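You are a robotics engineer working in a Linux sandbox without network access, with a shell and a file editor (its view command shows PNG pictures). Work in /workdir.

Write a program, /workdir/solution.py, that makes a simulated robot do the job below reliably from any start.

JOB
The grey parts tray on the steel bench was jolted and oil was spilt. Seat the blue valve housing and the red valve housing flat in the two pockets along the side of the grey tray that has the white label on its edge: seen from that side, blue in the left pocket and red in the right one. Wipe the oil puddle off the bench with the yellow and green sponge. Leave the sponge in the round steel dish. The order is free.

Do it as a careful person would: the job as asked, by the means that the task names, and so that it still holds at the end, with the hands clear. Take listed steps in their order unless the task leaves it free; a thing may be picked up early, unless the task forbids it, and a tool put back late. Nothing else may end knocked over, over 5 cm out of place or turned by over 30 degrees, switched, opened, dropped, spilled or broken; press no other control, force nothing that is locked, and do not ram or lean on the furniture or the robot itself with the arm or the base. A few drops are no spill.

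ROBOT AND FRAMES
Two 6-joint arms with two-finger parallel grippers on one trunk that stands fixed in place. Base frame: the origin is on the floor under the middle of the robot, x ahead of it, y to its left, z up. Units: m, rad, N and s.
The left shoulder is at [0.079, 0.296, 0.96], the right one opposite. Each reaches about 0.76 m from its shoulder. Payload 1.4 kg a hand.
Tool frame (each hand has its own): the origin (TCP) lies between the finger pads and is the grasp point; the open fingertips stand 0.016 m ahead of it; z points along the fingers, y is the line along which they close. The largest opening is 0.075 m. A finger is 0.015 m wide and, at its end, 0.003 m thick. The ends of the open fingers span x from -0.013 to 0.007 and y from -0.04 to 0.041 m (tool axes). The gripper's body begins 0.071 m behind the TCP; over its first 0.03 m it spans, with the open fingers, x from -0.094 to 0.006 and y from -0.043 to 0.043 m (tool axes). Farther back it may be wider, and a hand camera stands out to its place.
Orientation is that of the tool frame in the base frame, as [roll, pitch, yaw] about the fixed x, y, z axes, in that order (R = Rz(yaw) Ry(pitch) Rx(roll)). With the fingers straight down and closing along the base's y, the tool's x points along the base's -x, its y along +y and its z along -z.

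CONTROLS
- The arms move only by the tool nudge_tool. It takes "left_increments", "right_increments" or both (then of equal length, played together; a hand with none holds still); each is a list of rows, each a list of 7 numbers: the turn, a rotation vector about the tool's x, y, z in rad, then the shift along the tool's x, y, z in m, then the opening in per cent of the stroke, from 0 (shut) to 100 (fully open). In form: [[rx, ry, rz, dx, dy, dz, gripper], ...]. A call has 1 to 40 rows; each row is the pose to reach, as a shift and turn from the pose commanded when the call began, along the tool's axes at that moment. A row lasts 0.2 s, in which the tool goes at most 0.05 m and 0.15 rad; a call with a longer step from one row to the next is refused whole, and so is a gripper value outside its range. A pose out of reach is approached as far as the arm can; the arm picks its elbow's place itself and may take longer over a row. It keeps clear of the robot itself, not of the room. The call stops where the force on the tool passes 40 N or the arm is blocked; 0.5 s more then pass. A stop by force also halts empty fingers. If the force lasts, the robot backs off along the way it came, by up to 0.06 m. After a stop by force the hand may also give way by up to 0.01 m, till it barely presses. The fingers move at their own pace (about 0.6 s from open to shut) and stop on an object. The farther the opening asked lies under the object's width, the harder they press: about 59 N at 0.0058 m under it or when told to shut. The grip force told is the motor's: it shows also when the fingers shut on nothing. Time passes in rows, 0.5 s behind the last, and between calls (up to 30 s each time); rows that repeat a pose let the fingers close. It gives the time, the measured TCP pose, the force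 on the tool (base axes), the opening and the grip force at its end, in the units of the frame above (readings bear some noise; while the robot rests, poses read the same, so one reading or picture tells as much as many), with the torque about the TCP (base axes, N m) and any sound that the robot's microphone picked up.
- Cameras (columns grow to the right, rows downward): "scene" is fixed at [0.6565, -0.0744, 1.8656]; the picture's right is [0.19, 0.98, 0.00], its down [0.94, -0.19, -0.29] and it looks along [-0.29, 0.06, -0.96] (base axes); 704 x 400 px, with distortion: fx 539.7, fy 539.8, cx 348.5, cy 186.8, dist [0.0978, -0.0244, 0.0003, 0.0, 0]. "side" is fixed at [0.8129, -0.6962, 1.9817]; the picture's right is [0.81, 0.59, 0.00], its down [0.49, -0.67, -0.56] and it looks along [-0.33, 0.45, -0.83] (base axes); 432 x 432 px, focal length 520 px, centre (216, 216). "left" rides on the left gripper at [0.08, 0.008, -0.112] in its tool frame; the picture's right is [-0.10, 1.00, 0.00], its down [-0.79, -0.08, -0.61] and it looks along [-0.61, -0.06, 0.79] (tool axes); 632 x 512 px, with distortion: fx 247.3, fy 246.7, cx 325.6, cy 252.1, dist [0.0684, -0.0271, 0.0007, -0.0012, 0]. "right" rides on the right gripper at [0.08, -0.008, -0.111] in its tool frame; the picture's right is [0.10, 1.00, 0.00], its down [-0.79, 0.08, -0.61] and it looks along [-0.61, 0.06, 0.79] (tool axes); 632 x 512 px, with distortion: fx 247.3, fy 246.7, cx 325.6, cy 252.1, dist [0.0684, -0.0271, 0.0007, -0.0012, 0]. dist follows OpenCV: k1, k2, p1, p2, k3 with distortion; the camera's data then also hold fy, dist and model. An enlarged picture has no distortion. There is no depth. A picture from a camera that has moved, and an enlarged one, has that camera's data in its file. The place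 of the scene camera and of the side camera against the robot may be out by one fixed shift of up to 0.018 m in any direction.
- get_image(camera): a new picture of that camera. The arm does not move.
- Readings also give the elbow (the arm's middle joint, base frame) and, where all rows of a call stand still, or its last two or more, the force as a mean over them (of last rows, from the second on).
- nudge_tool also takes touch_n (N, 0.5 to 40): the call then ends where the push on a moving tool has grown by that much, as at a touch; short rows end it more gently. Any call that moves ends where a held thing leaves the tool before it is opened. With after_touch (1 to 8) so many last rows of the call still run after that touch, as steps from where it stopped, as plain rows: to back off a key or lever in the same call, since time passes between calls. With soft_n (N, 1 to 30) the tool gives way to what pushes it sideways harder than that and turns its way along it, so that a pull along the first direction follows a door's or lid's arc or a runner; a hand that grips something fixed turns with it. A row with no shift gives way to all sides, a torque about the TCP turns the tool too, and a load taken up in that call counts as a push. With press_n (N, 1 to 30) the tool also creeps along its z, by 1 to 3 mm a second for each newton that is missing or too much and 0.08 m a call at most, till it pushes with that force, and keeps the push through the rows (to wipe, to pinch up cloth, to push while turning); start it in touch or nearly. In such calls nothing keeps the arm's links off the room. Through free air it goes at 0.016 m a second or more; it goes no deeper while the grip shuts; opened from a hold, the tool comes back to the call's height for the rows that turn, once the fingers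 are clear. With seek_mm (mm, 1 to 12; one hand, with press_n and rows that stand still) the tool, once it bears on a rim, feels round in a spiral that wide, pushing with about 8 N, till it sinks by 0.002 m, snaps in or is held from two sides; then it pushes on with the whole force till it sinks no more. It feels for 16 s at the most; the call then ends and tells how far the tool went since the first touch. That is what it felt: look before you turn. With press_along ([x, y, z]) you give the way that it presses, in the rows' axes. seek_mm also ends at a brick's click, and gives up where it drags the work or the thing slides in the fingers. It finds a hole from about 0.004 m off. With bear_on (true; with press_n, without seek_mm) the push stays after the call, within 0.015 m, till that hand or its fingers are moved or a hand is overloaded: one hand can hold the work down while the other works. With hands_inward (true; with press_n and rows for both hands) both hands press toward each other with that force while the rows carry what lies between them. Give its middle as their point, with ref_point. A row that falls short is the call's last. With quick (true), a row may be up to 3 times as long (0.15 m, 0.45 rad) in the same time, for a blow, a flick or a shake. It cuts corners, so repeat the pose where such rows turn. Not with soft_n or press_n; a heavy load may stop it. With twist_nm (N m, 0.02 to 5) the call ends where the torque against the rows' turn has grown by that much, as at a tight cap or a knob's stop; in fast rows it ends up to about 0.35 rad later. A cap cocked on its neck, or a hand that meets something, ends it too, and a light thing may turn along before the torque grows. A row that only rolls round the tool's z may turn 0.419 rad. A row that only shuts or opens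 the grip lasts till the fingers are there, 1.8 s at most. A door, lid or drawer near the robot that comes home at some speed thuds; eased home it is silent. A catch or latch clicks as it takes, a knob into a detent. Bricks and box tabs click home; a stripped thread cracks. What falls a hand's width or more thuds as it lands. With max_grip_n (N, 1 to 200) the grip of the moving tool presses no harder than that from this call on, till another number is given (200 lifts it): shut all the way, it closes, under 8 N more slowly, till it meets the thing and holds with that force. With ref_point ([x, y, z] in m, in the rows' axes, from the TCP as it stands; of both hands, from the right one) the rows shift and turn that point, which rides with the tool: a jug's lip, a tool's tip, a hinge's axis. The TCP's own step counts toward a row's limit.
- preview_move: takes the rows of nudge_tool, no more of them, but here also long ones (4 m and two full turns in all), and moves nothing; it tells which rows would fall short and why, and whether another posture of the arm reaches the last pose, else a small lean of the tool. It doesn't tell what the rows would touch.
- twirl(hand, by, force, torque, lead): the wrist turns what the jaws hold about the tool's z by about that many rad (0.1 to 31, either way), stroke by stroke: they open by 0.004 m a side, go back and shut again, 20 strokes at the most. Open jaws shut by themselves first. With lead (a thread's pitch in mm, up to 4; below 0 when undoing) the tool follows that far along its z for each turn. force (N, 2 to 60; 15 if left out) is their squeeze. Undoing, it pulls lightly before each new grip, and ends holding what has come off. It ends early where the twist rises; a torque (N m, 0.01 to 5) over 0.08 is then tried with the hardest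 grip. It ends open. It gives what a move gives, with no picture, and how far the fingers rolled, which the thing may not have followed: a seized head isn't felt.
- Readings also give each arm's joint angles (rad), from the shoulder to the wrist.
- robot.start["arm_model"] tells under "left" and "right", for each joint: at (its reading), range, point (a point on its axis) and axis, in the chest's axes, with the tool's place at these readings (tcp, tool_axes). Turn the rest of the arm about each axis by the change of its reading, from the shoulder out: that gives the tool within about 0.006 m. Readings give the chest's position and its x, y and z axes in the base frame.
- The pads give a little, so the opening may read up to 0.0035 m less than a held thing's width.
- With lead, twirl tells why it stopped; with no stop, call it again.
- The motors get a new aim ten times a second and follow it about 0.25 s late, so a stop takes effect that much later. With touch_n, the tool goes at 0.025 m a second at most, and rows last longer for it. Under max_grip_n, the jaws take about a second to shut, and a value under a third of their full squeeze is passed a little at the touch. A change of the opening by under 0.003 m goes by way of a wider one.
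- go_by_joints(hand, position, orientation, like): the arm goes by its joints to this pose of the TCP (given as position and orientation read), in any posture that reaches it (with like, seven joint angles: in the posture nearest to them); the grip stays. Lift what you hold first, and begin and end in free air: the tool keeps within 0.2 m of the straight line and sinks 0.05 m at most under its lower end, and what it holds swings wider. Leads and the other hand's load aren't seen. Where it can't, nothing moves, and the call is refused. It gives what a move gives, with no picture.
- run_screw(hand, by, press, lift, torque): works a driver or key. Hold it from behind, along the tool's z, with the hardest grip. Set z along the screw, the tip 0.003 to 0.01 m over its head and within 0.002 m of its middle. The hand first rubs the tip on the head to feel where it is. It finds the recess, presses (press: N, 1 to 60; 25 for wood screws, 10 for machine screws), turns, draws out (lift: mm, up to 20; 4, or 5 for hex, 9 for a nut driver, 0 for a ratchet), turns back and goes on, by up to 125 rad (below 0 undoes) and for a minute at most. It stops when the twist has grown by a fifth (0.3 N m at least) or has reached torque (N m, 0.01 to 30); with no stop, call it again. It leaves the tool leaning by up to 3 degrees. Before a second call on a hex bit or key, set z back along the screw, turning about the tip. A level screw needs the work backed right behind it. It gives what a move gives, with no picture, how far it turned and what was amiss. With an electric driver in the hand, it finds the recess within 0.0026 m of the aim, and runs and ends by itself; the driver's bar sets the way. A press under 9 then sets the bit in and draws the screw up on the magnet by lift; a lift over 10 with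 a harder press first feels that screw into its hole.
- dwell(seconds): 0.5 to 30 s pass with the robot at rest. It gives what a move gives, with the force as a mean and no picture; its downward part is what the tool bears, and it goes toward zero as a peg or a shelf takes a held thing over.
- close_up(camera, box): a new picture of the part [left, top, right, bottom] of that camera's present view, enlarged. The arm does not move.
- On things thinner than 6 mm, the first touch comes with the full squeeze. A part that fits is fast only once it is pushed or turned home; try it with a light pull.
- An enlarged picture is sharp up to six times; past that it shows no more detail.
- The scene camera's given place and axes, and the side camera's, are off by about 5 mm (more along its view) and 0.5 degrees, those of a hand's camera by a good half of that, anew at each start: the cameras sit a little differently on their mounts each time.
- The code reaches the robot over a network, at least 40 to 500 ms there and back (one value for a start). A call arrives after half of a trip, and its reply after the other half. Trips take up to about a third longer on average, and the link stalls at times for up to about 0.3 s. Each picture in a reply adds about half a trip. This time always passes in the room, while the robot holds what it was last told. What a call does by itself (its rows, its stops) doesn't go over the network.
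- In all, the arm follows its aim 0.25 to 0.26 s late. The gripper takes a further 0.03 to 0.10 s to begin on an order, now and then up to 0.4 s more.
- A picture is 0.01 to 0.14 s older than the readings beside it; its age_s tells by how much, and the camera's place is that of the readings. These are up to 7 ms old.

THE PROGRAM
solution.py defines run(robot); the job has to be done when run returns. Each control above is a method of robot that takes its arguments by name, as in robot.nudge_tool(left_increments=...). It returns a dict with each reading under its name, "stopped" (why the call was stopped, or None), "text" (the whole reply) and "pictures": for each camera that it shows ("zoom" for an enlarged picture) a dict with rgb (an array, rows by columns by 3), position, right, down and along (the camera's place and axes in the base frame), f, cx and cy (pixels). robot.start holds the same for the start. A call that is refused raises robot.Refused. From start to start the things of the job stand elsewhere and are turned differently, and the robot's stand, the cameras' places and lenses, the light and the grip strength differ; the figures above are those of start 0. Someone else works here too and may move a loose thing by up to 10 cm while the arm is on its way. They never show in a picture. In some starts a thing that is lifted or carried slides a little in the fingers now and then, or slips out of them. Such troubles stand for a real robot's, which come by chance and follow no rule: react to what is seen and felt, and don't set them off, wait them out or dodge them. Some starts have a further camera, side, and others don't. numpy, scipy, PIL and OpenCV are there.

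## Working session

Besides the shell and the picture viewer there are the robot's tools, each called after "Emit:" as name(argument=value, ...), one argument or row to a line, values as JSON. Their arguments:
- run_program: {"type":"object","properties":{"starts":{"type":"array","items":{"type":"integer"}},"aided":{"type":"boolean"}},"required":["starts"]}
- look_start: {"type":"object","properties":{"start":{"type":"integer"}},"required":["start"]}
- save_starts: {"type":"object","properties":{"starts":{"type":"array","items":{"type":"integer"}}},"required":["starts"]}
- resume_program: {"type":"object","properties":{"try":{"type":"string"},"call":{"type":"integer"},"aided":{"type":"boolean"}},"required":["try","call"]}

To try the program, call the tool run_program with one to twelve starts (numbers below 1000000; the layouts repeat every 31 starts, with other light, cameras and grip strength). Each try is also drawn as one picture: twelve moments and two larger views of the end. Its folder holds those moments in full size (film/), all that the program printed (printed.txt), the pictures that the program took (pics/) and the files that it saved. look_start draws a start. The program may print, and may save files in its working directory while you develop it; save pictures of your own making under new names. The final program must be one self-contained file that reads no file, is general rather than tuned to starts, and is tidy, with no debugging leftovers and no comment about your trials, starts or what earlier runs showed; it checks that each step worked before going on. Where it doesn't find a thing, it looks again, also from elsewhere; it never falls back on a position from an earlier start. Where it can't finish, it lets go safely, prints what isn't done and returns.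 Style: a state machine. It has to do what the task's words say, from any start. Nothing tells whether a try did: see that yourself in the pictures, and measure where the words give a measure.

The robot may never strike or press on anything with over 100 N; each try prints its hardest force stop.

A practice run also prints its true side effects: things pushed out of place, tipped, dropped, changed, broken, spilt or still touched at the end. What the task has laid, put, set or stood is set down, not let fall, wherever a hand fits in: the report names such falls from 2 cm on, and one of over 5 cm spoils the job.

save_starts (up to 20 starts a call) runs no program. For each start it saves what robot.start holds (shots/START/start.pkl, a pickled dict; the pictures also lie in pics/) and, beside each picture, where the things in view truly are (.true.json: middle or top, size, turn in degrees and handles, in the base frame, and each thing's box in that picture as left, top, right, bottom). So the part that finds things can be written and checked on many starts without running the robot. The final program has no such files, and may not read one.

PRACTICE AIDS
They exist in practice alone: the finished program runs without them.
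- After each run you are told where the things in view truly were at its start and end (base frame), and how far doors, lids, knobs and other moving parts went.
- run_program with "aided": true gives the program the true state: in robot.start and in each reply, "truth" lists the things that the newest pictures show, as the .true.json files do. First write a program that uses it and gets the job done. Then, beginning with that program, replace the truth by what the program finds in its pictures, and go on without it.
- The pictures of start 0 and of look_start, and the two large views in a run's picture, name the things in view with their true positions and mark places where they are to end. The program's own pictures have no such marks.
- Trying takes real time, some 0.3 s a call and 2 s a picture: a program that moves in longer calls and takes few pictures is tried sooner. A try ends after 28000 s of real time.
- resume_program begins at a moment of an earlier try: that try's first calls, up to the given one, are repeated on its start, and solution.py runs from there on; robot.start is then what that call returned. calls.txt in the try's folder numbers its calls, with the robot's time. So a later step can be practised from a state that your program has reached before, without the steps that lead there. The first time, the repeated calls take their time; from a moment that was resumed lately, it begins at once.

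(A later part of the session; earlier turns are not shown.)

View /workdir/view/a.png

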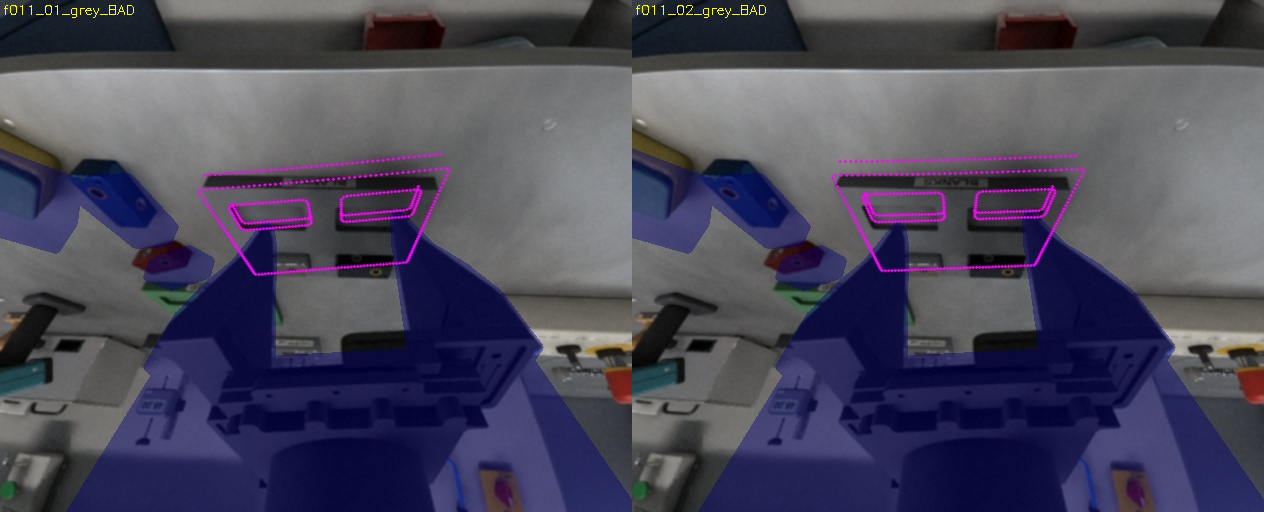

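```bash
cd /workdir && ls && wc -l src/*.py dev/*.py && cat dev/build.sh && cat src/a_vision.py
```

```text
__pycache__
dev
pics
runs
shots
solution.py
src
start0
view
   506 src/a_vision.py
   219 src/b_arms.py
    73 src/c_map.py
   529 src/d_job.py
   381 dev/a_vision_v0.py
    37 dev/base.py
  1327 dev/core.py
    24 dev/err0.py
    10 dev/fing.py
    21 dev/fing2.py
    96 dev/hooks.py
    51 dev/kin.py
    10 dev/m.py
    74 dev/probe_head.py
    17 dev/sheet.py
     9 dev/t_far.py
    21 dev/t_fing.py
    35 dev/t_meas.py
    29 dev/t_meas2.py
    19 dev/t_plan.py
    10 dev/t_pud.py
    19 dev/t_scene.py
    15 dev/t_servo.py
    16 dev/t_servo2.py
    18 dev/truth.py
  3566 total
#!/bin/bash
cd /workdir; cat src/a_vision.py src/b_arms.py src/c_map.py src/d_job.py > dev/core.py
if [ "$1" = clean ]; then cp dev/core.py solution.py; else cat dev/core.py dev/hooks.py > solution.py; fi
python3 -m py_compile solution.py && wc -l solution.py
"""Seat two valve housings in the grey tray, wipe up the oil and leave the sponge in the dish.

The fixed camera maps the bench. Each grasp and each set-down is then steered by the
camera of the hand that does it, by fitting the outline of the thing to the picture.
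Poses are 4 x 4 matrices in the frame of that map; lengths are in m, angles in rad.
"""
from collections import Counter
from dataclasses import dataclass, field
from enum import Enum, auto
from itertools import product
from typing import Callable

import cv2
import numpy as np
from numpy.linalg import inv, norm
from scipy.spatial.transform import Rotation

BENCH = 0.8
UP = np.array([0.0, 0.0, 1.0])
FINGERS_DOWN = np.diag([-1.0, 1.0, -1.0])
FULL_OPENING = 0.075
WORK_AREA = np.array([[0.24, -0.62], [0.76, 0.56]])


# ---------------------------------------------------------------- geometry

def rotation(vector):
    return cv2.Rodrigues(np.asarray(vector, float))[0]


def rotation_vector(matrix):
    return Rotation.from_matrix(matrix).as_rotvec()


def frame(position=(0, 0, 0), axes=np.eye(3)):
    pose = np.eye(4)
    pose[:3, :3], pose[:3, 3] = axes, position
    return pose


def level(x, y, z, yaw):
    return frame((x, y, z), rotation(yaw * UP))


def apply(pose, points):
    return np.asarray(points) @ pose[:3, :3].T + pose[:3, 3]


def shifted(pose, shift):
    return frame(shift) @ pose


def raised(pose, height):
    return shifted(pose, height * UP)


def perturbed(pose, change, pivot):
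    """The pose turned by change[:3] about the pivot and shifted by change[3:]."""
    axes = rotation(change[:3])
    return frame(pivot - axes @ pivot + change[3:], axes) @ pose


def yaw_of(pose):
    return np.arctan2(pose[1, 0], pose[0, 0])


def tilt_of(pose):
    return np.arccos(np.clip(pose[2, 2], -1, 1))


def wrapped(angle, period=2 * np.pi):
    return (angle + period / 2) % period - period / 2


def distance(a, b):
    return norm(a[:3, 3] - b[:3, 3])


def sideways(a, b):
    return norm(a[:2, 3] - b[:2, 3])


def miss(a, b):
    """The distance between two poses, with their difference in height counted by half."""
    return np.hypot(sideways(a, b), (a[2, 3] - b[2, 3]) / 2)


def angle_between(a, b):
    return norm(rotation_vector(a[:3, :3] @ b[:3, :3].T))


def tool_pose(position, yaw, lean=(0, 0, 0)):
    """Fingers down, then leaned by a rotation vector, then turned about the vertical."""
    return frame(position, rotation(yaw * UP) @ rotation(lean) @ FINGERS_DOWN)


def tool_path(start, goal, stride):
    """Poses along the straight line; the yaw never goes round the back, where the wrist cannot."""
    ends = []
    for pose in (start, goal):
        yaw = np.arctan2(-pose[0, 1], pose[1, 1])
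        ends.append(np.r_[pose[:3, 3], yaw, rotation_vector(rotation(-yaw * UP) @ pose[:3, :3] @ FINGERS_DOWN)])
    count = int(max(distance(start, goal) / stride, norm(ends[1][3:] - ends[0][3:]) / 0.1)) + 1
    return [tool_pose(row[:3], row[3], row[4:]) for row in np.linspace(*ends, count + 1)]


def lattice(*axes):
    return np.array(list(product(*axes)), float)


def outline(length, width, radius, centre=(0, 0, 0), spacing=0.003):
    """Evenly spaced points on a level rounded rectangle, and their outward normals."""
    angles = (np.arange(64) + 0.5) * np.pi / 32
    rays = np.c_[np.cos(angles), np.sin(angles)]
    loop = np.sign(rays) * [length / 2 - radius, width / 2 - radius] + radius * rays
    loop = np.r_[loop, loop[:1]]
    sides = np.diff(loop, axis=0)
    lengths = norm(sides, axis=1)
    run = np.r_[0, np.cumsum(lengths)]
    count = max(8, int(run[-1] / spacing))
    places = (np.arange(count) + 0.5) * run[-1] / count
    side = np.searchsorted(run, places) - 1
    along = sides[side] / lengths[side, None]
    points = loop[side] + along * (places - run[side])[:, None]
    return np.c_[points, np.zeros(count)] + centre, np.c_[along[:, 1], -along[:, 0], np.zeros(count)]


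# ---------------------------------------------------------------- what the things look like

def ramp(value, low, high):
    return np.clip((value - low) / (high - low), 0, 1)


def red(r, g, b):
    return ramp((r - np.maximum(g, b)) / (r + 15), 0.15, 0.35) * ramp((b - g) / (r + 15), -0.25, -0.15)


def blue(r, g, b):
    return ramp((b - r) / (b + 15), 0.08, 0.2) * ramp((b - g) / (b + 15), -0.03, 0.03)


def green(r, g, b):
    return ramp((g - np.maximum(r, b)) / (g + 15), 0.08, 0.2)


def teal(r, g, b):
    return ramp((np.minimum(g, b) - r) / (g + 15), 0.2, 0.35) * ramp(abs(b - g) / (g + 15), 0.3, 0.2)


def grey(r, g, b):
    top = np.maximum(np.maximum(r, g), b)
    return ramp((top - np.minimum(np.minimum(r, g), b)) / (top + 15), 0.3, 0.15)


def oily(r, g, b):
    return ramp((np.minimum(r, g) - b) / (g + 15), 0.03, 0.09) * ramp(abs(r - g) / (g + 15), 0.14, 0.08)


def edge_ring(length, width, radius, centre, wall, face, spacing=0.003):
    """Edge rows [point, tangent, two normals]: an edge shows when a normal faces the camera.

    wall is 1 where the wall along the edge looks outward and -1 inward; face is 1 where the
    level face along it looks up and -1 down; with 0 that side does not count.
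    """
    points, normals = outline(length, width, radius, centre, spacing)
    return np.stack([points, np.cross(UP, normals), wall * normals, face * UP + 0 * normals], axis=1)


def box_edges(size, radius, spacing=0.003):
    return [edge_ring(*size[:2], radius, (0, 0, z), 1, face, spacing) for z, face in ((size[2], 1), (0, -1))]


@dataclass(eq=False)
class Shape:
    """A thing as the cameras see it, in a frame at the middle of its underside."""
    name: str
    size: tuple
    radius: float
    edges: np.ndarray
    tint: Callable
    yaws: np.ndarray
    stands_out: bool = True
    inside: np.ndarray = field(init=False)
    outside: np.ndarray = field(init=False)

    def __post_init__(self):
        length, width, height = self.size
        self.inside = lattice(np.linspace(-0.33, 0.33, 5) * length, np.linspace(-0.33, 0.33, 4) * width, [height])
        self.outside = outline(length + 0.03, width + 0.03, 0.015, (0, 0, height), 0.015)[0]

    @property
    def top(self):
        return self.size[2] * UP

    def corners(self, margin=0.0):
        length, width, height = self.size
        return lattice([-length / 2 - margin, length / 2 + margin], [-width / 2 - margin, width / 2 + margin], [0, height])

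    def visible_edges(self, pose, eye):
        edges = self.edges @ pose[:3, :3].T
        points = edges[:, 0] + pose[:3, 3]
        sight = eye - points
        sight /= norm(sight, axis=1)[:, None]
        shown = np.einsum('nkc,nc->nk', edges[:, 2:], sight).max(axis=1) > 0.15
        return points[shown], edges[shown, 1]


def make_housing(name, tint):
    size, radius = (0.060, 0.028, 0.022), 0.0035
    port = edge_ring(0.0124, 0.0124, 0.0062, (0.0133, 0.002, size[2]), 0, 1, 0.002)
    edges = np.concatenate([*box_edges(size, radius, 0.002), port])
    return Shape(name, size, radius, edges, tint, np.radians(np.arange(0, 360, 10)))


def make_tray():
    """Its label is on the -x side; seen from there, +y is on the left."""
    size, radius = (0.144, 0.190, 0.016), 0.003
    rings = box_edges(size, radius, 0.004)
    for y in (-POCKET_Y, POCKET_Y):
        rings.append(edge_ring(0.034, 0.066, 0.005, (-POCKET_X, y, size[2]), 0, 1))
        rings.append(edge_ring(0.034, 0.066, 0.005, (-POCKET_X, y, POCKET_FLOOR), -1, 0))
    return Shape('grey tray', size, radius, np.concatenate(rings), grey, np.radians(np.arange(-90, 90, 3)), False)


def make_sponge():
    size, radius = (0.095, 0.065, 0.032), 0.010
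    top = edge_ring(0.094, 0.064, radius, (0, 0, 0.0305), 0, 1)
    seam = edge_ring(0.095, 0.065, radius, (0, 0, 0.024), 1, 0, 0.005)
    foot = edge_ring(0.093, 0.063, radius, (0, 0, 0.002), 1, 0, 0.005)
    return Shape('sponge', size, radius, np.r_[top, seam, foot], green, np.radians(np.arange(0, 180, 7.5)))


def make_dish():
    rim = edge_ring(0.149, 0.149, 0.0745, (0, 0, 0.042), 0, 1)
    floor = edge_ring(0.126, 0.126, 0.063, (0, 0, DISH_FLOOR), -1, 0, 0.006)
    return Shape('steel dish', (0.150, 0.150, 0.042), 0.075, np.r_[rim, floor], grey, np.zeros(1), False)


def make_open_fingers():
    """The outline of both fingers as the hand's camera sees it, in the tool's frame."""
    z = np.arange(-0.030, 0.0125, 0.0015)
    far, near, thickness = (np.interp(z, FINGER[:, 0], FINGER[:, k]) for k in (1, 2, 3))
    inner = np.c_[far, np.full_like(z, FULL_OPENING / 2), z]
    outer = np.c_[near, FULL_OPENING / 2 + thickness, z]
    tip = np.linspace((0.007, FULL_OPENING / 2 + 0.0005, 0.0125), (0.007, FULL_OPENING / 2 + 0.002, 0.0125), 4)
    edges = []
    for line, side in product((inner, outer, tip), (-1, 1)):
        points = line * [1, side, 1]
        tangents = np.gradient(points, axis=0)
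        facing = np.broadcast_to([0.6, 0, -0.8], points.shape)
        edges.append(np.stack([points, tangents / norm(tangents, axis=1)[:, None], facing, facing], axis=1))
    return Shape('fingers', (0.02, FULL_OPENING, 0.016), 0, np.concatenate(edges), grey, np.zeros(1), False)


# Cross-sections of a finger in the tool's frame: z, least x, greatest x, thickness behind the pad.
FINGER = np.array([[-0.071, -0.0600, 0.007, 0.0230], [-0.050, -0.0550, 0.007, 0.0230],
                   [-0.035, -0.0435, 0.007, 0.0180], [-0.026, -0.0360, 0.007, 0.0132],
                   [-0.020, -0.0310, 0.007, 0.0100], [-0.012, -0.0240, 0.007, 0.0078],
                   [-0.003, -0.0186, 0.007, 0.0054], [0.0095, -0.0110, 0.007, 0.0030],
                   [0.0125, -0.0075, 0.007, 0.0024], [0.0160, -0.0010, 0.002, 0.0020]])
POCKET_X, POCKET_Y, POCKET_FLOOR = 0.036, 0.047, 0.008
DISH_FLOOR = 0.014
BLUE = make_housing('blue housing', blue)
RED = make_housing('red housing', red)
TRAY = make_tray()
SPONGE = make_sponge()
DISH = make_dish()
OPEN_FINGERS = make_open_fingers()


# ---------------------------------------------------------------- pictures

class Picture:
    """A camera's picture with its place; `hidden` marks the pixels that are not to be used."""

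    def __init__(self, data):
        self.pose = frame(data['position'], Rotation.from_matrix(np.c_[data['right'], data['down'], data['along']]).as_matrix())
        self.focal = np.array([data['f'], data.get('fy', data['f'])])
        self.centre = np.array([data['cx'], data['cy']])
        self.dist = np.asarray(data.get('dist', np.zeros(5)), float)
        rgb = data['rgb'].astype(np.float32)
        self.hidden = np.zeros(rgb.shape[:2], np.uint8)
        some = rgb[::4, ::4].reshape(-1, 3)
        plain = some[(some.min(axis=1) > 0.55 * some.max(axis=1)) & (some.min(axis=1) > 50) & (some.max(axis=1) < 250)]
        cast = np.median(plain / plain.mean(axis=1)[:, None], axis=0) if len(plain) else 1.0
        clipped = ramp(rgb.min(axis=2, keepdims=True), 235, 250)
        self.rgb = cv2.GaussianBlur((rgb / (cast + clipped * (1 - cast))).astype(np.float32), (0, 0), 0.7)

    @property
    def eye(self):
        return self.pose[:3, 3]

    def pixels(self, points):
        local = (np.asarray(points) - self.eye) @ self.pose[:3, :3]
        ray = np.clip(local[..., :2] / np.maximum(local[..., 2:], 1e-3), -1.8, 1.8)
        k1, k2, p1, p2, k3 = self.dist
        x, y = ray[..., 0], ray[..., 1]
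        r2 = np.minimum(x * x + y * y, 3.0)
        gain = 1 + r2 * (k1 + r2 * (k2 + r2 * k3))
        bent = np.stack([x * gain + 2 * p1 * x * y + p2 * (r2 + 2 * x * x),
                         y * gain + 2 * p2 * x * y + p1 * (r2 + 2 * y * y)], axis=-1)
        return bent * self.focal + self.centre

    def sample(self, pixels):
        """The colours at a 2-D array of pixels, and whether each is in plain view."""
        pixels = pixels.astype(np.float32)
        colours = cv2.remap(self.rgb, pixels, None, cv2.INTER_LINEAR, borderMode=cv2.BORDER_REPLICATE)
        hidden = cv2.remap(self.hidden, pixels, None, cv2.INTER_NEAREST, borderValue=1)
        return colours, hidden == 0

    def share(self, tint, points):
        """How much of the visible points has the tint."""
        colours, seen = self.sample(self.pixels(points)[None])
        return float(tint(*colours[seen].T).mean()) if seen.any() else 0.0

    def box_around(self, points):
        """The part of the picture that shows the points, for a close-up."""
        pixels, size = self.pixels(points), np.array(self.hidden.shape[::-1])
        low = np.clip(pixels.min(axis=0), 0, size - 60)
        return [int(value) for value in (*low, *np.clip(pixels.max(axis=0), low + 60, size))]

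    def hide(self, points, margin=2):
        hull = cv2.convexHull(np.round(self.pixels(points)).astype(np.int32))
        cv2.fillConvexPoly(self.hidden, hull, 1)
        cv2.polylines(self.hidden, [hull], True, 1, 2 * margin + 1)

    def top_view(self, low, high, height, step):
        """The plane at this height seen from straight above: colours, visibility and places."""
        xs, ys = np.meshgrid(np.arange(low[0], high[0], step), np.arange(low[1], high[1], step), indexing='ij')
        places = np.stack([xs, ys, np.full_like(xs, height)], axis=-1)
        return *self.sample(self.pixels(places)), places

    def onto_plane(self, points, height):
        rays = points - self.eye
        return self.eye + rays * (height - self.eye[2]) / np.minimum(rays[..., 2:], -1e-3)


# ---------------------------------------------------------------- fitting shapes to pictures

@dataclass
class Fit:
    pose: np.ndarray
    support: float
    colour: float
    seen: float

    @property
    def score(self):
        return self.support + 0.5 * self.colour

    @property
    def good(self):
        return self.support > 0.55 and self.colour > 0.5


def edge_maps(view, seen, directions=8):
    """For each direction of an edge's normal, how strong an edge lies near each cell."""
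    shade = cv2.GaussianBlur(np.log(view + 25), (0, 0), 0.8)
    along_x, along_y = np.gradient(shade, axis=(0, 1))
    usable = cv2.erode(seen.astype(np.uint8), np.ones((5, 5))) > 0
    maps = []
    for angle in np.arange(directions) * np.pi / directions:
        across = norm(along_x * np.cos(angle) + along_y * np.sin(angle), axis=2)
        aslant = norm(along_y * np.cos(angle) - along_x * np.sin(angle), axis=2)
        strength = np.maximum(across - aslant, 0)
        maps.append(cv2.GaussianBlur(np.where(usable, strength / (strength + 0.05), 0.12).astype(np.float32), (0, 0), 1.0))
    return maps


def search(picture, shape, guesses, low, high, step, keep):
    """Slide each guessed pose over the area from low to high; return the best few matches."""
    height = apply(guesses[0], shape.corners())[:, 2].max()
    pad = int((0.8 * max(shape.size) + 0.03) / step)
    view, seen, places = picture.top_view(low - pad * step, high + pad * step, height, step)
    maps = edge_maps(view, seen)
    tint = np.where(seen, shape.tint(*view.transpose(2, 0, 1)), 0.3 if shape.stands_out else 1).astype(np.float32)
    rows, columns = seen.shape[0] - 2 * pad, seen.shape[1] - 2 * pad

    def mean_over(layers, points, middle):
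        cells = np.clip(np.round((points - middle)[:, :2] / step).astype(int) + pad, 0, 2 * pad)
        total = np.zeros((rows, columns), np.float32)
        for layer, (i, j) in zip(layers, cells):
            total += layer[i:i + rows, j:j + columns]
        return total / len(cells)

    matches = []
    for guess in guesses:
        points, tangents = shape.visible_edges(guess, picture.eye)
        on_top = np.flatnonzero(apply(inv(guess), points)[:, 2] > shape.size[2] - 0.002)
        on_top = on_top[::1 + len(on_top) // 150]
        if not len(on_top):
            continue
        points, tangents = points[on_top], tangents[on_top]
        middle = picture.onto_plane(apply(guess, shape.top), height)
        normals = np.round(np.arctan2(tangents[:, 0], -tangents[:, 1]) * len(maps) / np.pi).astype(int) % len(maps)
        score = mean_over([maps[k] for k in normals], picture.onto_plane(points, height), middle)
        for spots, weight in ((shape.inside, 0.5), (shape.outside, -0.4 * shape.stands_out)):
            if weight:
                score += weight * mean_over([tint] * len(spots), picture.onto_plane(apply(guess, spots), height), middle)
        i, j = np.unravel_index(score.argmax(), score.shape)
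        depth = (picture.eye[2] - apply(guess, shape.top)[2]) / (picture.eye[2] - height)
        matches.append((score[i, j], shifted(guess, (places[i + pad, j + pad] - middle) * depth)))
    matches.sort(key=lambda match: -match[0])
    return [pose for _, pose in matches[:keep]]


def nearest_edges(picture, points, tangents, span):
    """Look across each edge point for an edge in the picture, about span pixels each way.

    Returns the pixels, their normals, how far along the normal the edge lies, its strength
    (0 to 1) and whether the point is in plain view.
    """
    pixels = picture.pixels(points)
    along = picture.pixels(points + 1e-4 * tangents) - pixels
    along /= norm(along, axis=1)[:, None] + 1e-12
    normals = along[:, ::-1] * [1, -1]
    offsets = np.arange(-np.ceil(2 * span) - 2, np.ceil(2 * span) + 2.1, 0.5)
    line = pixels[:, None] + offsets[None, :, None] * normals[:, None]
    strips = [picture.sample(line + k * along[:, None]) for k in (-1.5, 0, 1.5)]
    profile, seen = sum(strip[0] for strip in strips) / 3, strips[1][1]
    slope = norm(profile[:, 2:] - profile[:, :-2], axis=2)
    before, here, after = slope[:, :-2], slope[:, 1:-1], slope[:, 2:]
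    contrast = here / (norm(profile[:, 2:-2], axis=2) + 40)
    strength = contrast ** 2 / (contrast ** 2 + 0.02 ** 2) * ((here >= before) & (here > after) & seen[:, :-4] & seen[:, 4:])
    places = offsets[2:-2] + 0.25 * np.clip((after - before) / (2 * here - before - after + 1e-6), -1, 1)
    best = (strength * contrast ** 0.3 * np.exp(-0.5 * (places / span) ** 2)).argmax(axis=1)
    each, middle = np.arange(len(points)), len(offsets) // 2
    return pixels, normals, places[each, best], strength[each, best], seen[:, middle - 3:middle + 4].all(axis=1)


def refine(picture, shape, start, prior, spread, pivot, slack=0.003):
    """Pull the shape's edges onto those of the picture, from a start up to slack metres off.

    spread holds the standard deviations of the turn (about the pivot) and shift from the prior.
    """
    step = start @ inv(prior)
    change = np.r_[rotation_vector(step[:3, :3]), apply(step, pivot) - pivot]
    scale = picture.focal[0] / norm(start[:3, 3] - picture.eye)
    finest = max(1.0, 0.0005 * scale)
    for span in np.r_[np.geomspace(max(slack * scale, 1.5), finest, 7), finest, finest]:
        pose = perturbed(prior, change, pivot)
        points, tangents = shape.visible_edges(pose, picture.eye)
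        if len(points) < 10:
            return Fit(pose, 0, 0, 0)
        pixels, normals, gaps, strength, seen = nearest_edges(picture, points, tangents, span)
        local = apply(inv(pose), points)
        slopes = np.stack([((picture.pixels(apply(perturbed(prior, change + 1e-5 * unit, pivot), local)) - pixels) * normals).sum(axis=1)
                           for unit in np.eye(6)], axis=1) / 1e-5
        update = np.zeros(6)
        for _ in range(3):
            weights = seen * strength / (1 + ((gaps - slopes @ update) / (0.6 * span)) ** 2) ** 2 / span ** 2
            update = np.linalg.solve(slopes.T @ (weights[:, None] * slopes) + np.diag(spread ** -2.0),
                                     slopes.T @ (weights * gaps) - change / spread ** 2)
        change = change + update
    pose = perturbed(prior, change, pivot)
    support = (seen * strength * np.exp(-0.5 * (gaps / finest) ** 2)).sum() / max(seen.sum(), 20)
    colour = picture.share(shape.tint, apply(pose, shape.inside))
    if shape.stands_out:
        colour -= picture.share(shape.tint, apply(pose, shape.outside))
    return Fit(pose, support, colour, seen.mean())


def match(picture, shape, guesses, low, high, spread, step=0.002):
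    """The few best fits of the shape within the area, best first."""
    fits = [refine(picture, shape, pose, pose, spread, apply(pose, shape.top), 2.5 * step)
            for pose in search(picture, shape, guesses, low, high, step, 3)]
    return sorted(fits, key=lambda fit: -fit.score)


def patches(mask, places, least_area):
    """The connected patches of a top view's mask, each as an array of places, largest first."""
    cell = norm(places[0, 1] - places[0, 0]) ** 2
    count, labels, stats, _ = cv2.connectedComponentsWithStats(mask.astype(np.uint8))
    large = [k for k in range(1, count) if stats[k, cv2.CC_STAT_AREA] * cell >= least_area]
    return sorted((places[labels == k] for k in large), key=len, reverse=True)


def oil_patches(picture, low, high, least_area):
    view, seen, places = picture.top_view(low, high, BENCH, 0.002)
    if not seen.any():
        return []
    view = cv2.GaussianBlur(view, (0, 0), 0.8)
    bright = view[..., 1] > 0.5 * np.median(view[seen][:, 1])
    return patches(seen & bright & (oily(*view.transpose(2, 0, 1)) > 0.5), places, least_area)


def find_puddle(picture, low, high):
    """The largest oil-coloured patch that has bare steel all round it."""
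    for patch in oil_patches(picture, low, high, 0.001):
        middle = patch.mean(axis=0)
        hull = cv2.convexHull(patch[:, :2].astype(np.float32))[:, 0]
        around = np.c_[hull, np.full(len(hull), BENCH)]
        around += 0.01 * (around - middle) / norm(around - middle, axis=1)[:, None]
        if np.ptp(hull, axis=0).max() < 0.2 and picture.share(grey, around) - picture.share(oily, around) > 0.7:
            return patch
    return None


def shows_label(picture, tray):
    """Whether the middle of the tray's -x wall is much whiter than the rest of that wall."""
    def brightness(ys):
        points = apply(tray, lattice([-TRAY.size[0] / 2], ys, np.linspace(0.004, 0.012, 5)))
        return picture.sample(picture.pixels(points)[None])[0].min(axis=2)

    beside = np.linspace(0.045, 0.08, 8)
    return np.percentile(brightness(np.linspace(-0.022, 0.022, 30)), 70) > 1.4 * np.median(brightness(np.r_[beside, -beside]))
```

```bash
cd /workdir && cat src/b_arms.py src/c_map.py
```

```text
# ---------------------------------------------------------------- arms and hands

class Setback(Exception):
    """A step did not work, so the job has to be looked over again."""


class Arm:
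    """Kinematics of the six joints that move."""
    JOINTS = [0, 1, 3, 4, 5, 6]
    KEEP_OFF_LIMITS = np.array([0.05, 0.05, 0.36, 0.04, 0.05, 0.05])
    LEVER = 0.05

    def __init__(self, start, side):
        model = start['arm_model'][side]
        chest = frame(start['chest position'], np.transpose(start['chest axes']))
        self.home = np.array(model['at'])[self.JOINTS]
        self.limits = np.array(model['range'])[self.JOINTS].T
        self.low, self.high = self.limits + [self.KEEP_OFF_LIMITS, -self.KEEP_OFF_LIMITS]
        self.points = apply(chest, np.array(model['point'])[self.JOINTS])
        axes = np.array(model['axis'])[self.JOINTS] @ chest[:3, :3].T
        self.axes = axes / norm(axes, axis=1)[:, None]
        self.tool = chest @ frame(model['tcp'], Rotation.from_matrix(np.transpose(model['tool_axes'])).as_matrix())

    def forward(self, angles):
        """The tool's pose, and each joint's point and axis."""
        turn, shift, points, axes = np.eye(3), np.zeros(3), [], []
        for point, axis, change in zip(self.points, self.axes, angles - self.home):
            points.append(turn @ point + shift)
            axes.append(turn @ axis)
            turn = turn @ rotation(axis * change)
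            shift = points[-1] - turn @ point
        return frame(shift, turn) @ self.tool, np.array(points), np.array(axes)

    def inverse(self, pose, seed, limits=None):
        """The joint angles that come nearest to the pose; its position counts most."""
        low, high = (self.low, self.high) if limits is None else limits
        angles = np.clip(seed, low, high)
        for _ in range(25):
            reached, points, axes = self.forward(angles)
            error = np.r_[pose[:3, 3] - reached[:3, 3], self.LEVER * rotation_vector(pose[:3, :3] @ reached[:3, :3].T)]
            slopes = np.r_[np.cross(axes, reached[:3, 3] - points).T, self.LEVER * axes.T]
            for _ in range(2):
                step = np.linalg.solve(slopes.T @ slopes + 1e-5 * np.eye(6), slopes.T @ error)
                slopes[:, ((angles <= low) & (step < 0)) | ((angles >= high) & (step > 0))] = 0
            if abs(step).max() < 1e-4:
                break
            angles = np.clip(angles + step * min(1, 0.4 / abs(step).max()), low, high)
        return angles

    def margin(self, pose):
        """How far the joints stay from their limits at the pose; negative if it is out of reach."""
        angles = self.inverse(pose, self.home)
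        reached = self.forward(angles)[0]
        if distance(pose, reached) > 0.001 or angle_between(pose, reached) > 0.01:
            return -1.0
        return np.minimum(angles - self.low, self.high - angles).min()


def finger_points(opening, side):
    """Corners of a finger's cross-sections, from its root to its tip, in the tool's frame."""
    return np.array([[(x, side * (opening / 2 + y), z) for x in (far, (far + near) / 2, near) for y in (0, thickness)]
                     for z, far, near, thickness in FINGER])


def hand_points(opening):
    """Points on the fingers, the gripper's body, the camera and the wrist, in the tool's frame."""
    fingers = np.r_[finger_points(opening, -1), finger_points(opening, 1)].reshape(-1, 3)
    body = lattice(np.linspace(-0.094, 0.01, 4), (-0.05, 0, 0.05), (-0.071, -0.11))
    camera = lattice((0.06, 0.105), (-0.03, 0.03), (-0.095, -0.135))
    wrist = lattice((-0.085, -0.005), (-0.04, 0.04), (-0.15, -0.2))
    return np.r_[fingers, body, camera, wrist]


class Camera:
    def __init__(self, robot, name):
        self.robot, self.name = robot, name
        self.lens = Picture(robot.start['pictures'][name])

    def picture(self, around=None):
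        """A new picture: the whole view, or a close-up of the given points."""
        if around is None:
            return Picture(self.robot.get_image(camera=self.name)['pictures'][self.name])
        return Picture(self.robot.close_up(camera=self.name, box=self.lens.box_around(around))['pictures']['zoom'])


class Hand:
    """One arm with its gripper and camera.

    The motors' readings are off by a turn about the tool's point and a shift. `correct` learns
    both from what the camera sees; `pose` and all goals are in the frame of the map.
    """
    FRICTION_LAG = np.array([3.5, 12.5, 6.5, 3.5, 5.5, 4.5]) / 1000
    FULL_LAG_FROM = np.array([5, 3, 4, 10, 4, 3]) / 1000
    ROWS_A_CALL = 18

    def __init__(self, robot, side):
        self.robot, self.side = robot, side
        self.arm, self.camera = Arm(robot.start, side), Camera(robot, side)
        self.turn_error, self.shift_error, self.doubt = np.eye(3), np.zeros(3), 0.04
        self.load, self.in_hand = None, None
        self.wanted_opening = FULL_OPENING
        self.read(robot.start)
        self.lead = np.zeros(6)
        lens = self.camera.lens
        self.mount = inv(self.reading) @ lens.pose
        fingers = refine(lens, OPEN_FINGERS, self.reading, self.reading, np.repeat([0.003, 0.004], 3), lens.eye, 0.005)
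        self.mount_error = inv(fingers.pose) @ self.reading if fingers.support > 0.7 else np.eye(4)
        sign = 1 if side == 'left' else -1
        self.parking = tool_pose((0.22, 0.48 * sign, 1.0), 0.8 * sign)

    def read(self, reply):
        def value(name):
            return reply[f'{self.side}_{name}']

        self.reading = frame(value('position'), Rotation.from_euler('xyz', value('orientation')).as_matrix())
        self.angles = self.arm.inverse(self.reading, np.array(value('joint angles'))[Arm.JOINTS], self.arm.limits)
        self.opening = value('opening')

    @property
    def pose(self):
        return frame(self.reading[:3, 3] + self.shift_error, self.turn_error @ self.reading[:3, :3])

    @property
    def load_pose(self):
        return self.pose @ self.in_hand

    def as_read(self, pose):
        return frame(pose[:3, 3] - self.shift_error, self.turn_error.T @ pose[:3, :3])

    def correct(self, correction):
        pose = correction @ self.pose
        self.shift_error = pose[:3, 3] - self.reading[:3, 3]
        self.turn_error = Rotation.from_matrix(pose[:3, :3] @ self.reading[:3, :3].T).as_matrix()
        self.doubt = 0.018

    def margin(self, pose):
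        return self.arm.margin(self.as_read(pose))

    def holding(self, pose):
        """The tool's pose that puts the load at this pose."""
        return pose @ inv(self.in_hand)

    def picture(self, around=None):
        self.camera.lens.pose = self.pose @ self.mount_error @ self.mount
        picture = self.camera.picture(around)
        picture.pose = self.pose @ self.mount_error @ inv(self.reading) @ picture.pose
        for side in (-1, 1):
            finger = finger_points(self.opening, side)
            for part in (finger[:5], finger[4:]):
                picture.hide(apply(self.pose, part.reshape(-1, 3)))
        picture.hide(apply(self.pose, lattice((-0.094, 0.008), (-0.055, 0.055), (-0.071, -0.13))))
        return picture

    def row(self, change):
        return [float(value) for value in (*rotation_vector(change[:3, :3]), *change[:3, 3], 100 * self.wanted_opening / FULL_OPENING)]

    def send(self, rows, **options):
        """Returns whether all rows were played."""
        try:
            reply = self.robot.nudge_tool(**{f'{self.side}_increments': rows}, **options)
        except self.robot.Refused as refusal:
            raise Setback(f'a move was refused: {refusal}') from refusal
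        self.read(reply)
        stop = reply['stopped']
        if stop:
            self.lead = np.zeros(6)
        if self.load is not None and self.opening < 0.012:
            name, self.load = self.load.name, None
            raise Setback(f'the {name} is not in the fingers')
        if stop and 'held thing' not in stop:
            raise Setback(f'the {self.side} hand was stopped: {stop}')
        return not stop

    def follow(self, poses, **options):
        """Pass through poses as read, aiming each joint ahead by what its friction makes it lag."""
        angles, aim = self.angles, self.angles + self.lead
        origin = last = self.arm.forward(aim)[0]
        rows, recent = [], 0
        for pose in poses:
            step = self.arm.inverse(pose, angles) - angles
            angles, recent = angles + step, 0.7 * recent + step
            lag = self.FRICTION_LAG * np.tanh(recent / self.FULL_LAG_FROM)
            goal = self.arm.forward(angles + lag)[0]
            pieces = int(max(distance(last, goal) / 0.045, angle_between(last, goal) / 0.135)) + 1
            rows += [self.row(inv(origin) @ self.arm.forward(part)[0]) for part in np.linspace(aim, angles + lag, pieces + 1)[1:]]
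            aim, last = angles + lag, goal
        played = self.send(rows, **options)
        if played:
            short = angles - self.angles
            self.lead = lag + 0.5 * short * min(1, 0.02 / (abs(short).max() + 1e-9))
        return played

    def move(self, goal, stride=0.03, within=None, **options):
        """Go straight to the goal, or as near as the arm can, and correct till within that distance."""
        goal = self.as_read(goal)
        path = tool_path(self.reading, goal, stride)[1:]
        while len(path) > self.ROWS_A_CALL:
            self.follow(path[:self.ROWS_A_CALL], **options)
            path = tool_path(self.reading, goal, stride)[1:][-(len(path) - self.ROWS_A_CALL):]
        for _ in range(4):
            played = self.follow(path, **options)
            nearest = self.arm.forward(self.arm.inverse(goal, self.angles))[0]
            if played and (within is None or miss(self.reading, nearest) < within):
                break
            path = tool_path(self.reading, goal, stride)[1:]

    def set_opening(self, opening, **options):
        self.wanted_opening = opening
        self.send([self.row(np.eye(4))], **options)

    def grip(self, shape, in_hand, opening, force):
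        self.load, self.in_hand = shape, in_hand
        self.set_opening(opening, max_grip_n=force)

    def release(self, opening):
        self.load = None
        self.set_opening(opening)


# ---------------------------------------------------------------- the map of the bench

@dataclass
class Block:
    """An upright obstacle with rounded corners that reaches down to the bench."""
    pose: np.ndarray
    size: tuple
    radius: float = 0.0

    def gaps(self, points):
        """The distance of each point from the block, negative inside it."""
        local = apply(inv(self.pose), points)
        past = abs(local[:, :2]) - np.array(self.size[:2]) / 2 + self.radius
        beside = norm(np.maximum(past, 0), axis=1) + np.minimum(past.max(axis=1), 0) - self.radius
        above = local[:, 2] - self.size[2]
        return np.where((beside > 0) & (above > 0), np.hypot(beside, above), np.maximum(beside, above))


def clearance(blocks, points):
    return min([points[:, 2].min() - BENCH] + [block.gaps(points).min() for block in blocks])


class Map:
    """Where the things of the job, the oil and the other things within the hands' range are."""

    def __init__(self):
        self.things, self.others, self.oil = {}, [], None

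    def __getitem__(self, shape):
        return self.things[shape]

    def place(self, shape, pose):
        """Note a thing's pose; what lies in it goes along."""
        for other in [other for other in self.things if self.base_of(other) is shape]:
            self.things[other] = pose @ inv(self[shape]) @ self[other]
        self.things[shape] = pose

    def base_at(self, shape, pose):
        """The tray or the dish, if the shape at this pose would lie on it."""
        for base in (TRAY, DISH):
            if shape not in (TRAY, DISH) and base in self.things:
                if Block(self[base], (*base.size[:2], 1), base.radius).gaps(apply(pose, shape.corners())).min() < -0.003:
                    return base
        return None

    def base_of(self, shape):
        return self.base_at(shape, self[shape])

    def pocket(self, housing):
        """The pose of the housing when it is seated."""
        return self[TRAY] @ level(-POCKET_X, POCKET_Y if housing is BLUE else -POCKET_Y, POCKET_FLOOR, np.pi / 2)

    def blocks(self, *but):
        blocks = [Block(pose, shape.size, shape.radius) for shape, pose in self.things.items() if shape not in but]
        if TRAY in self.things:
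            blocks.append(Block(self[TRAY] @ frame((POCKET_X, 0, 0)), (0.034, 0.16, 0.03)))
        return blocks + self.others

    def hide_things(self, picture, *but):
        for shape, pose in self.things.items():
            if shape not in but:
                picture.hide(apply(pose, shape.corners(0.002)))

    def note_others(self, picture):
        """Outline the green tray with its parts and the tall teal code reader."""
        self.others = []
        for tint, seen_at, height, least_area in ((green, 0.016, 0.045, 0.004), (teal, 0.155, 0.17, 0.001)):
            view, seen, places = picture.top_view(WORK_AREA[0], WORK_AREA[1] + (0.1, 0), BENCH + seen_at, 0.003)
            for patch in patches(seen & (tint(*view.transpose(2, 0, 1)) > 0.4), places, least_area):
                middle, size, degrees = cv2.minAreaRect(patch[:, :2].astype(np.float32))
                self.others.append(Block(level(*middle, BENCH, np.radians(degrees)), (*size, height)))
```

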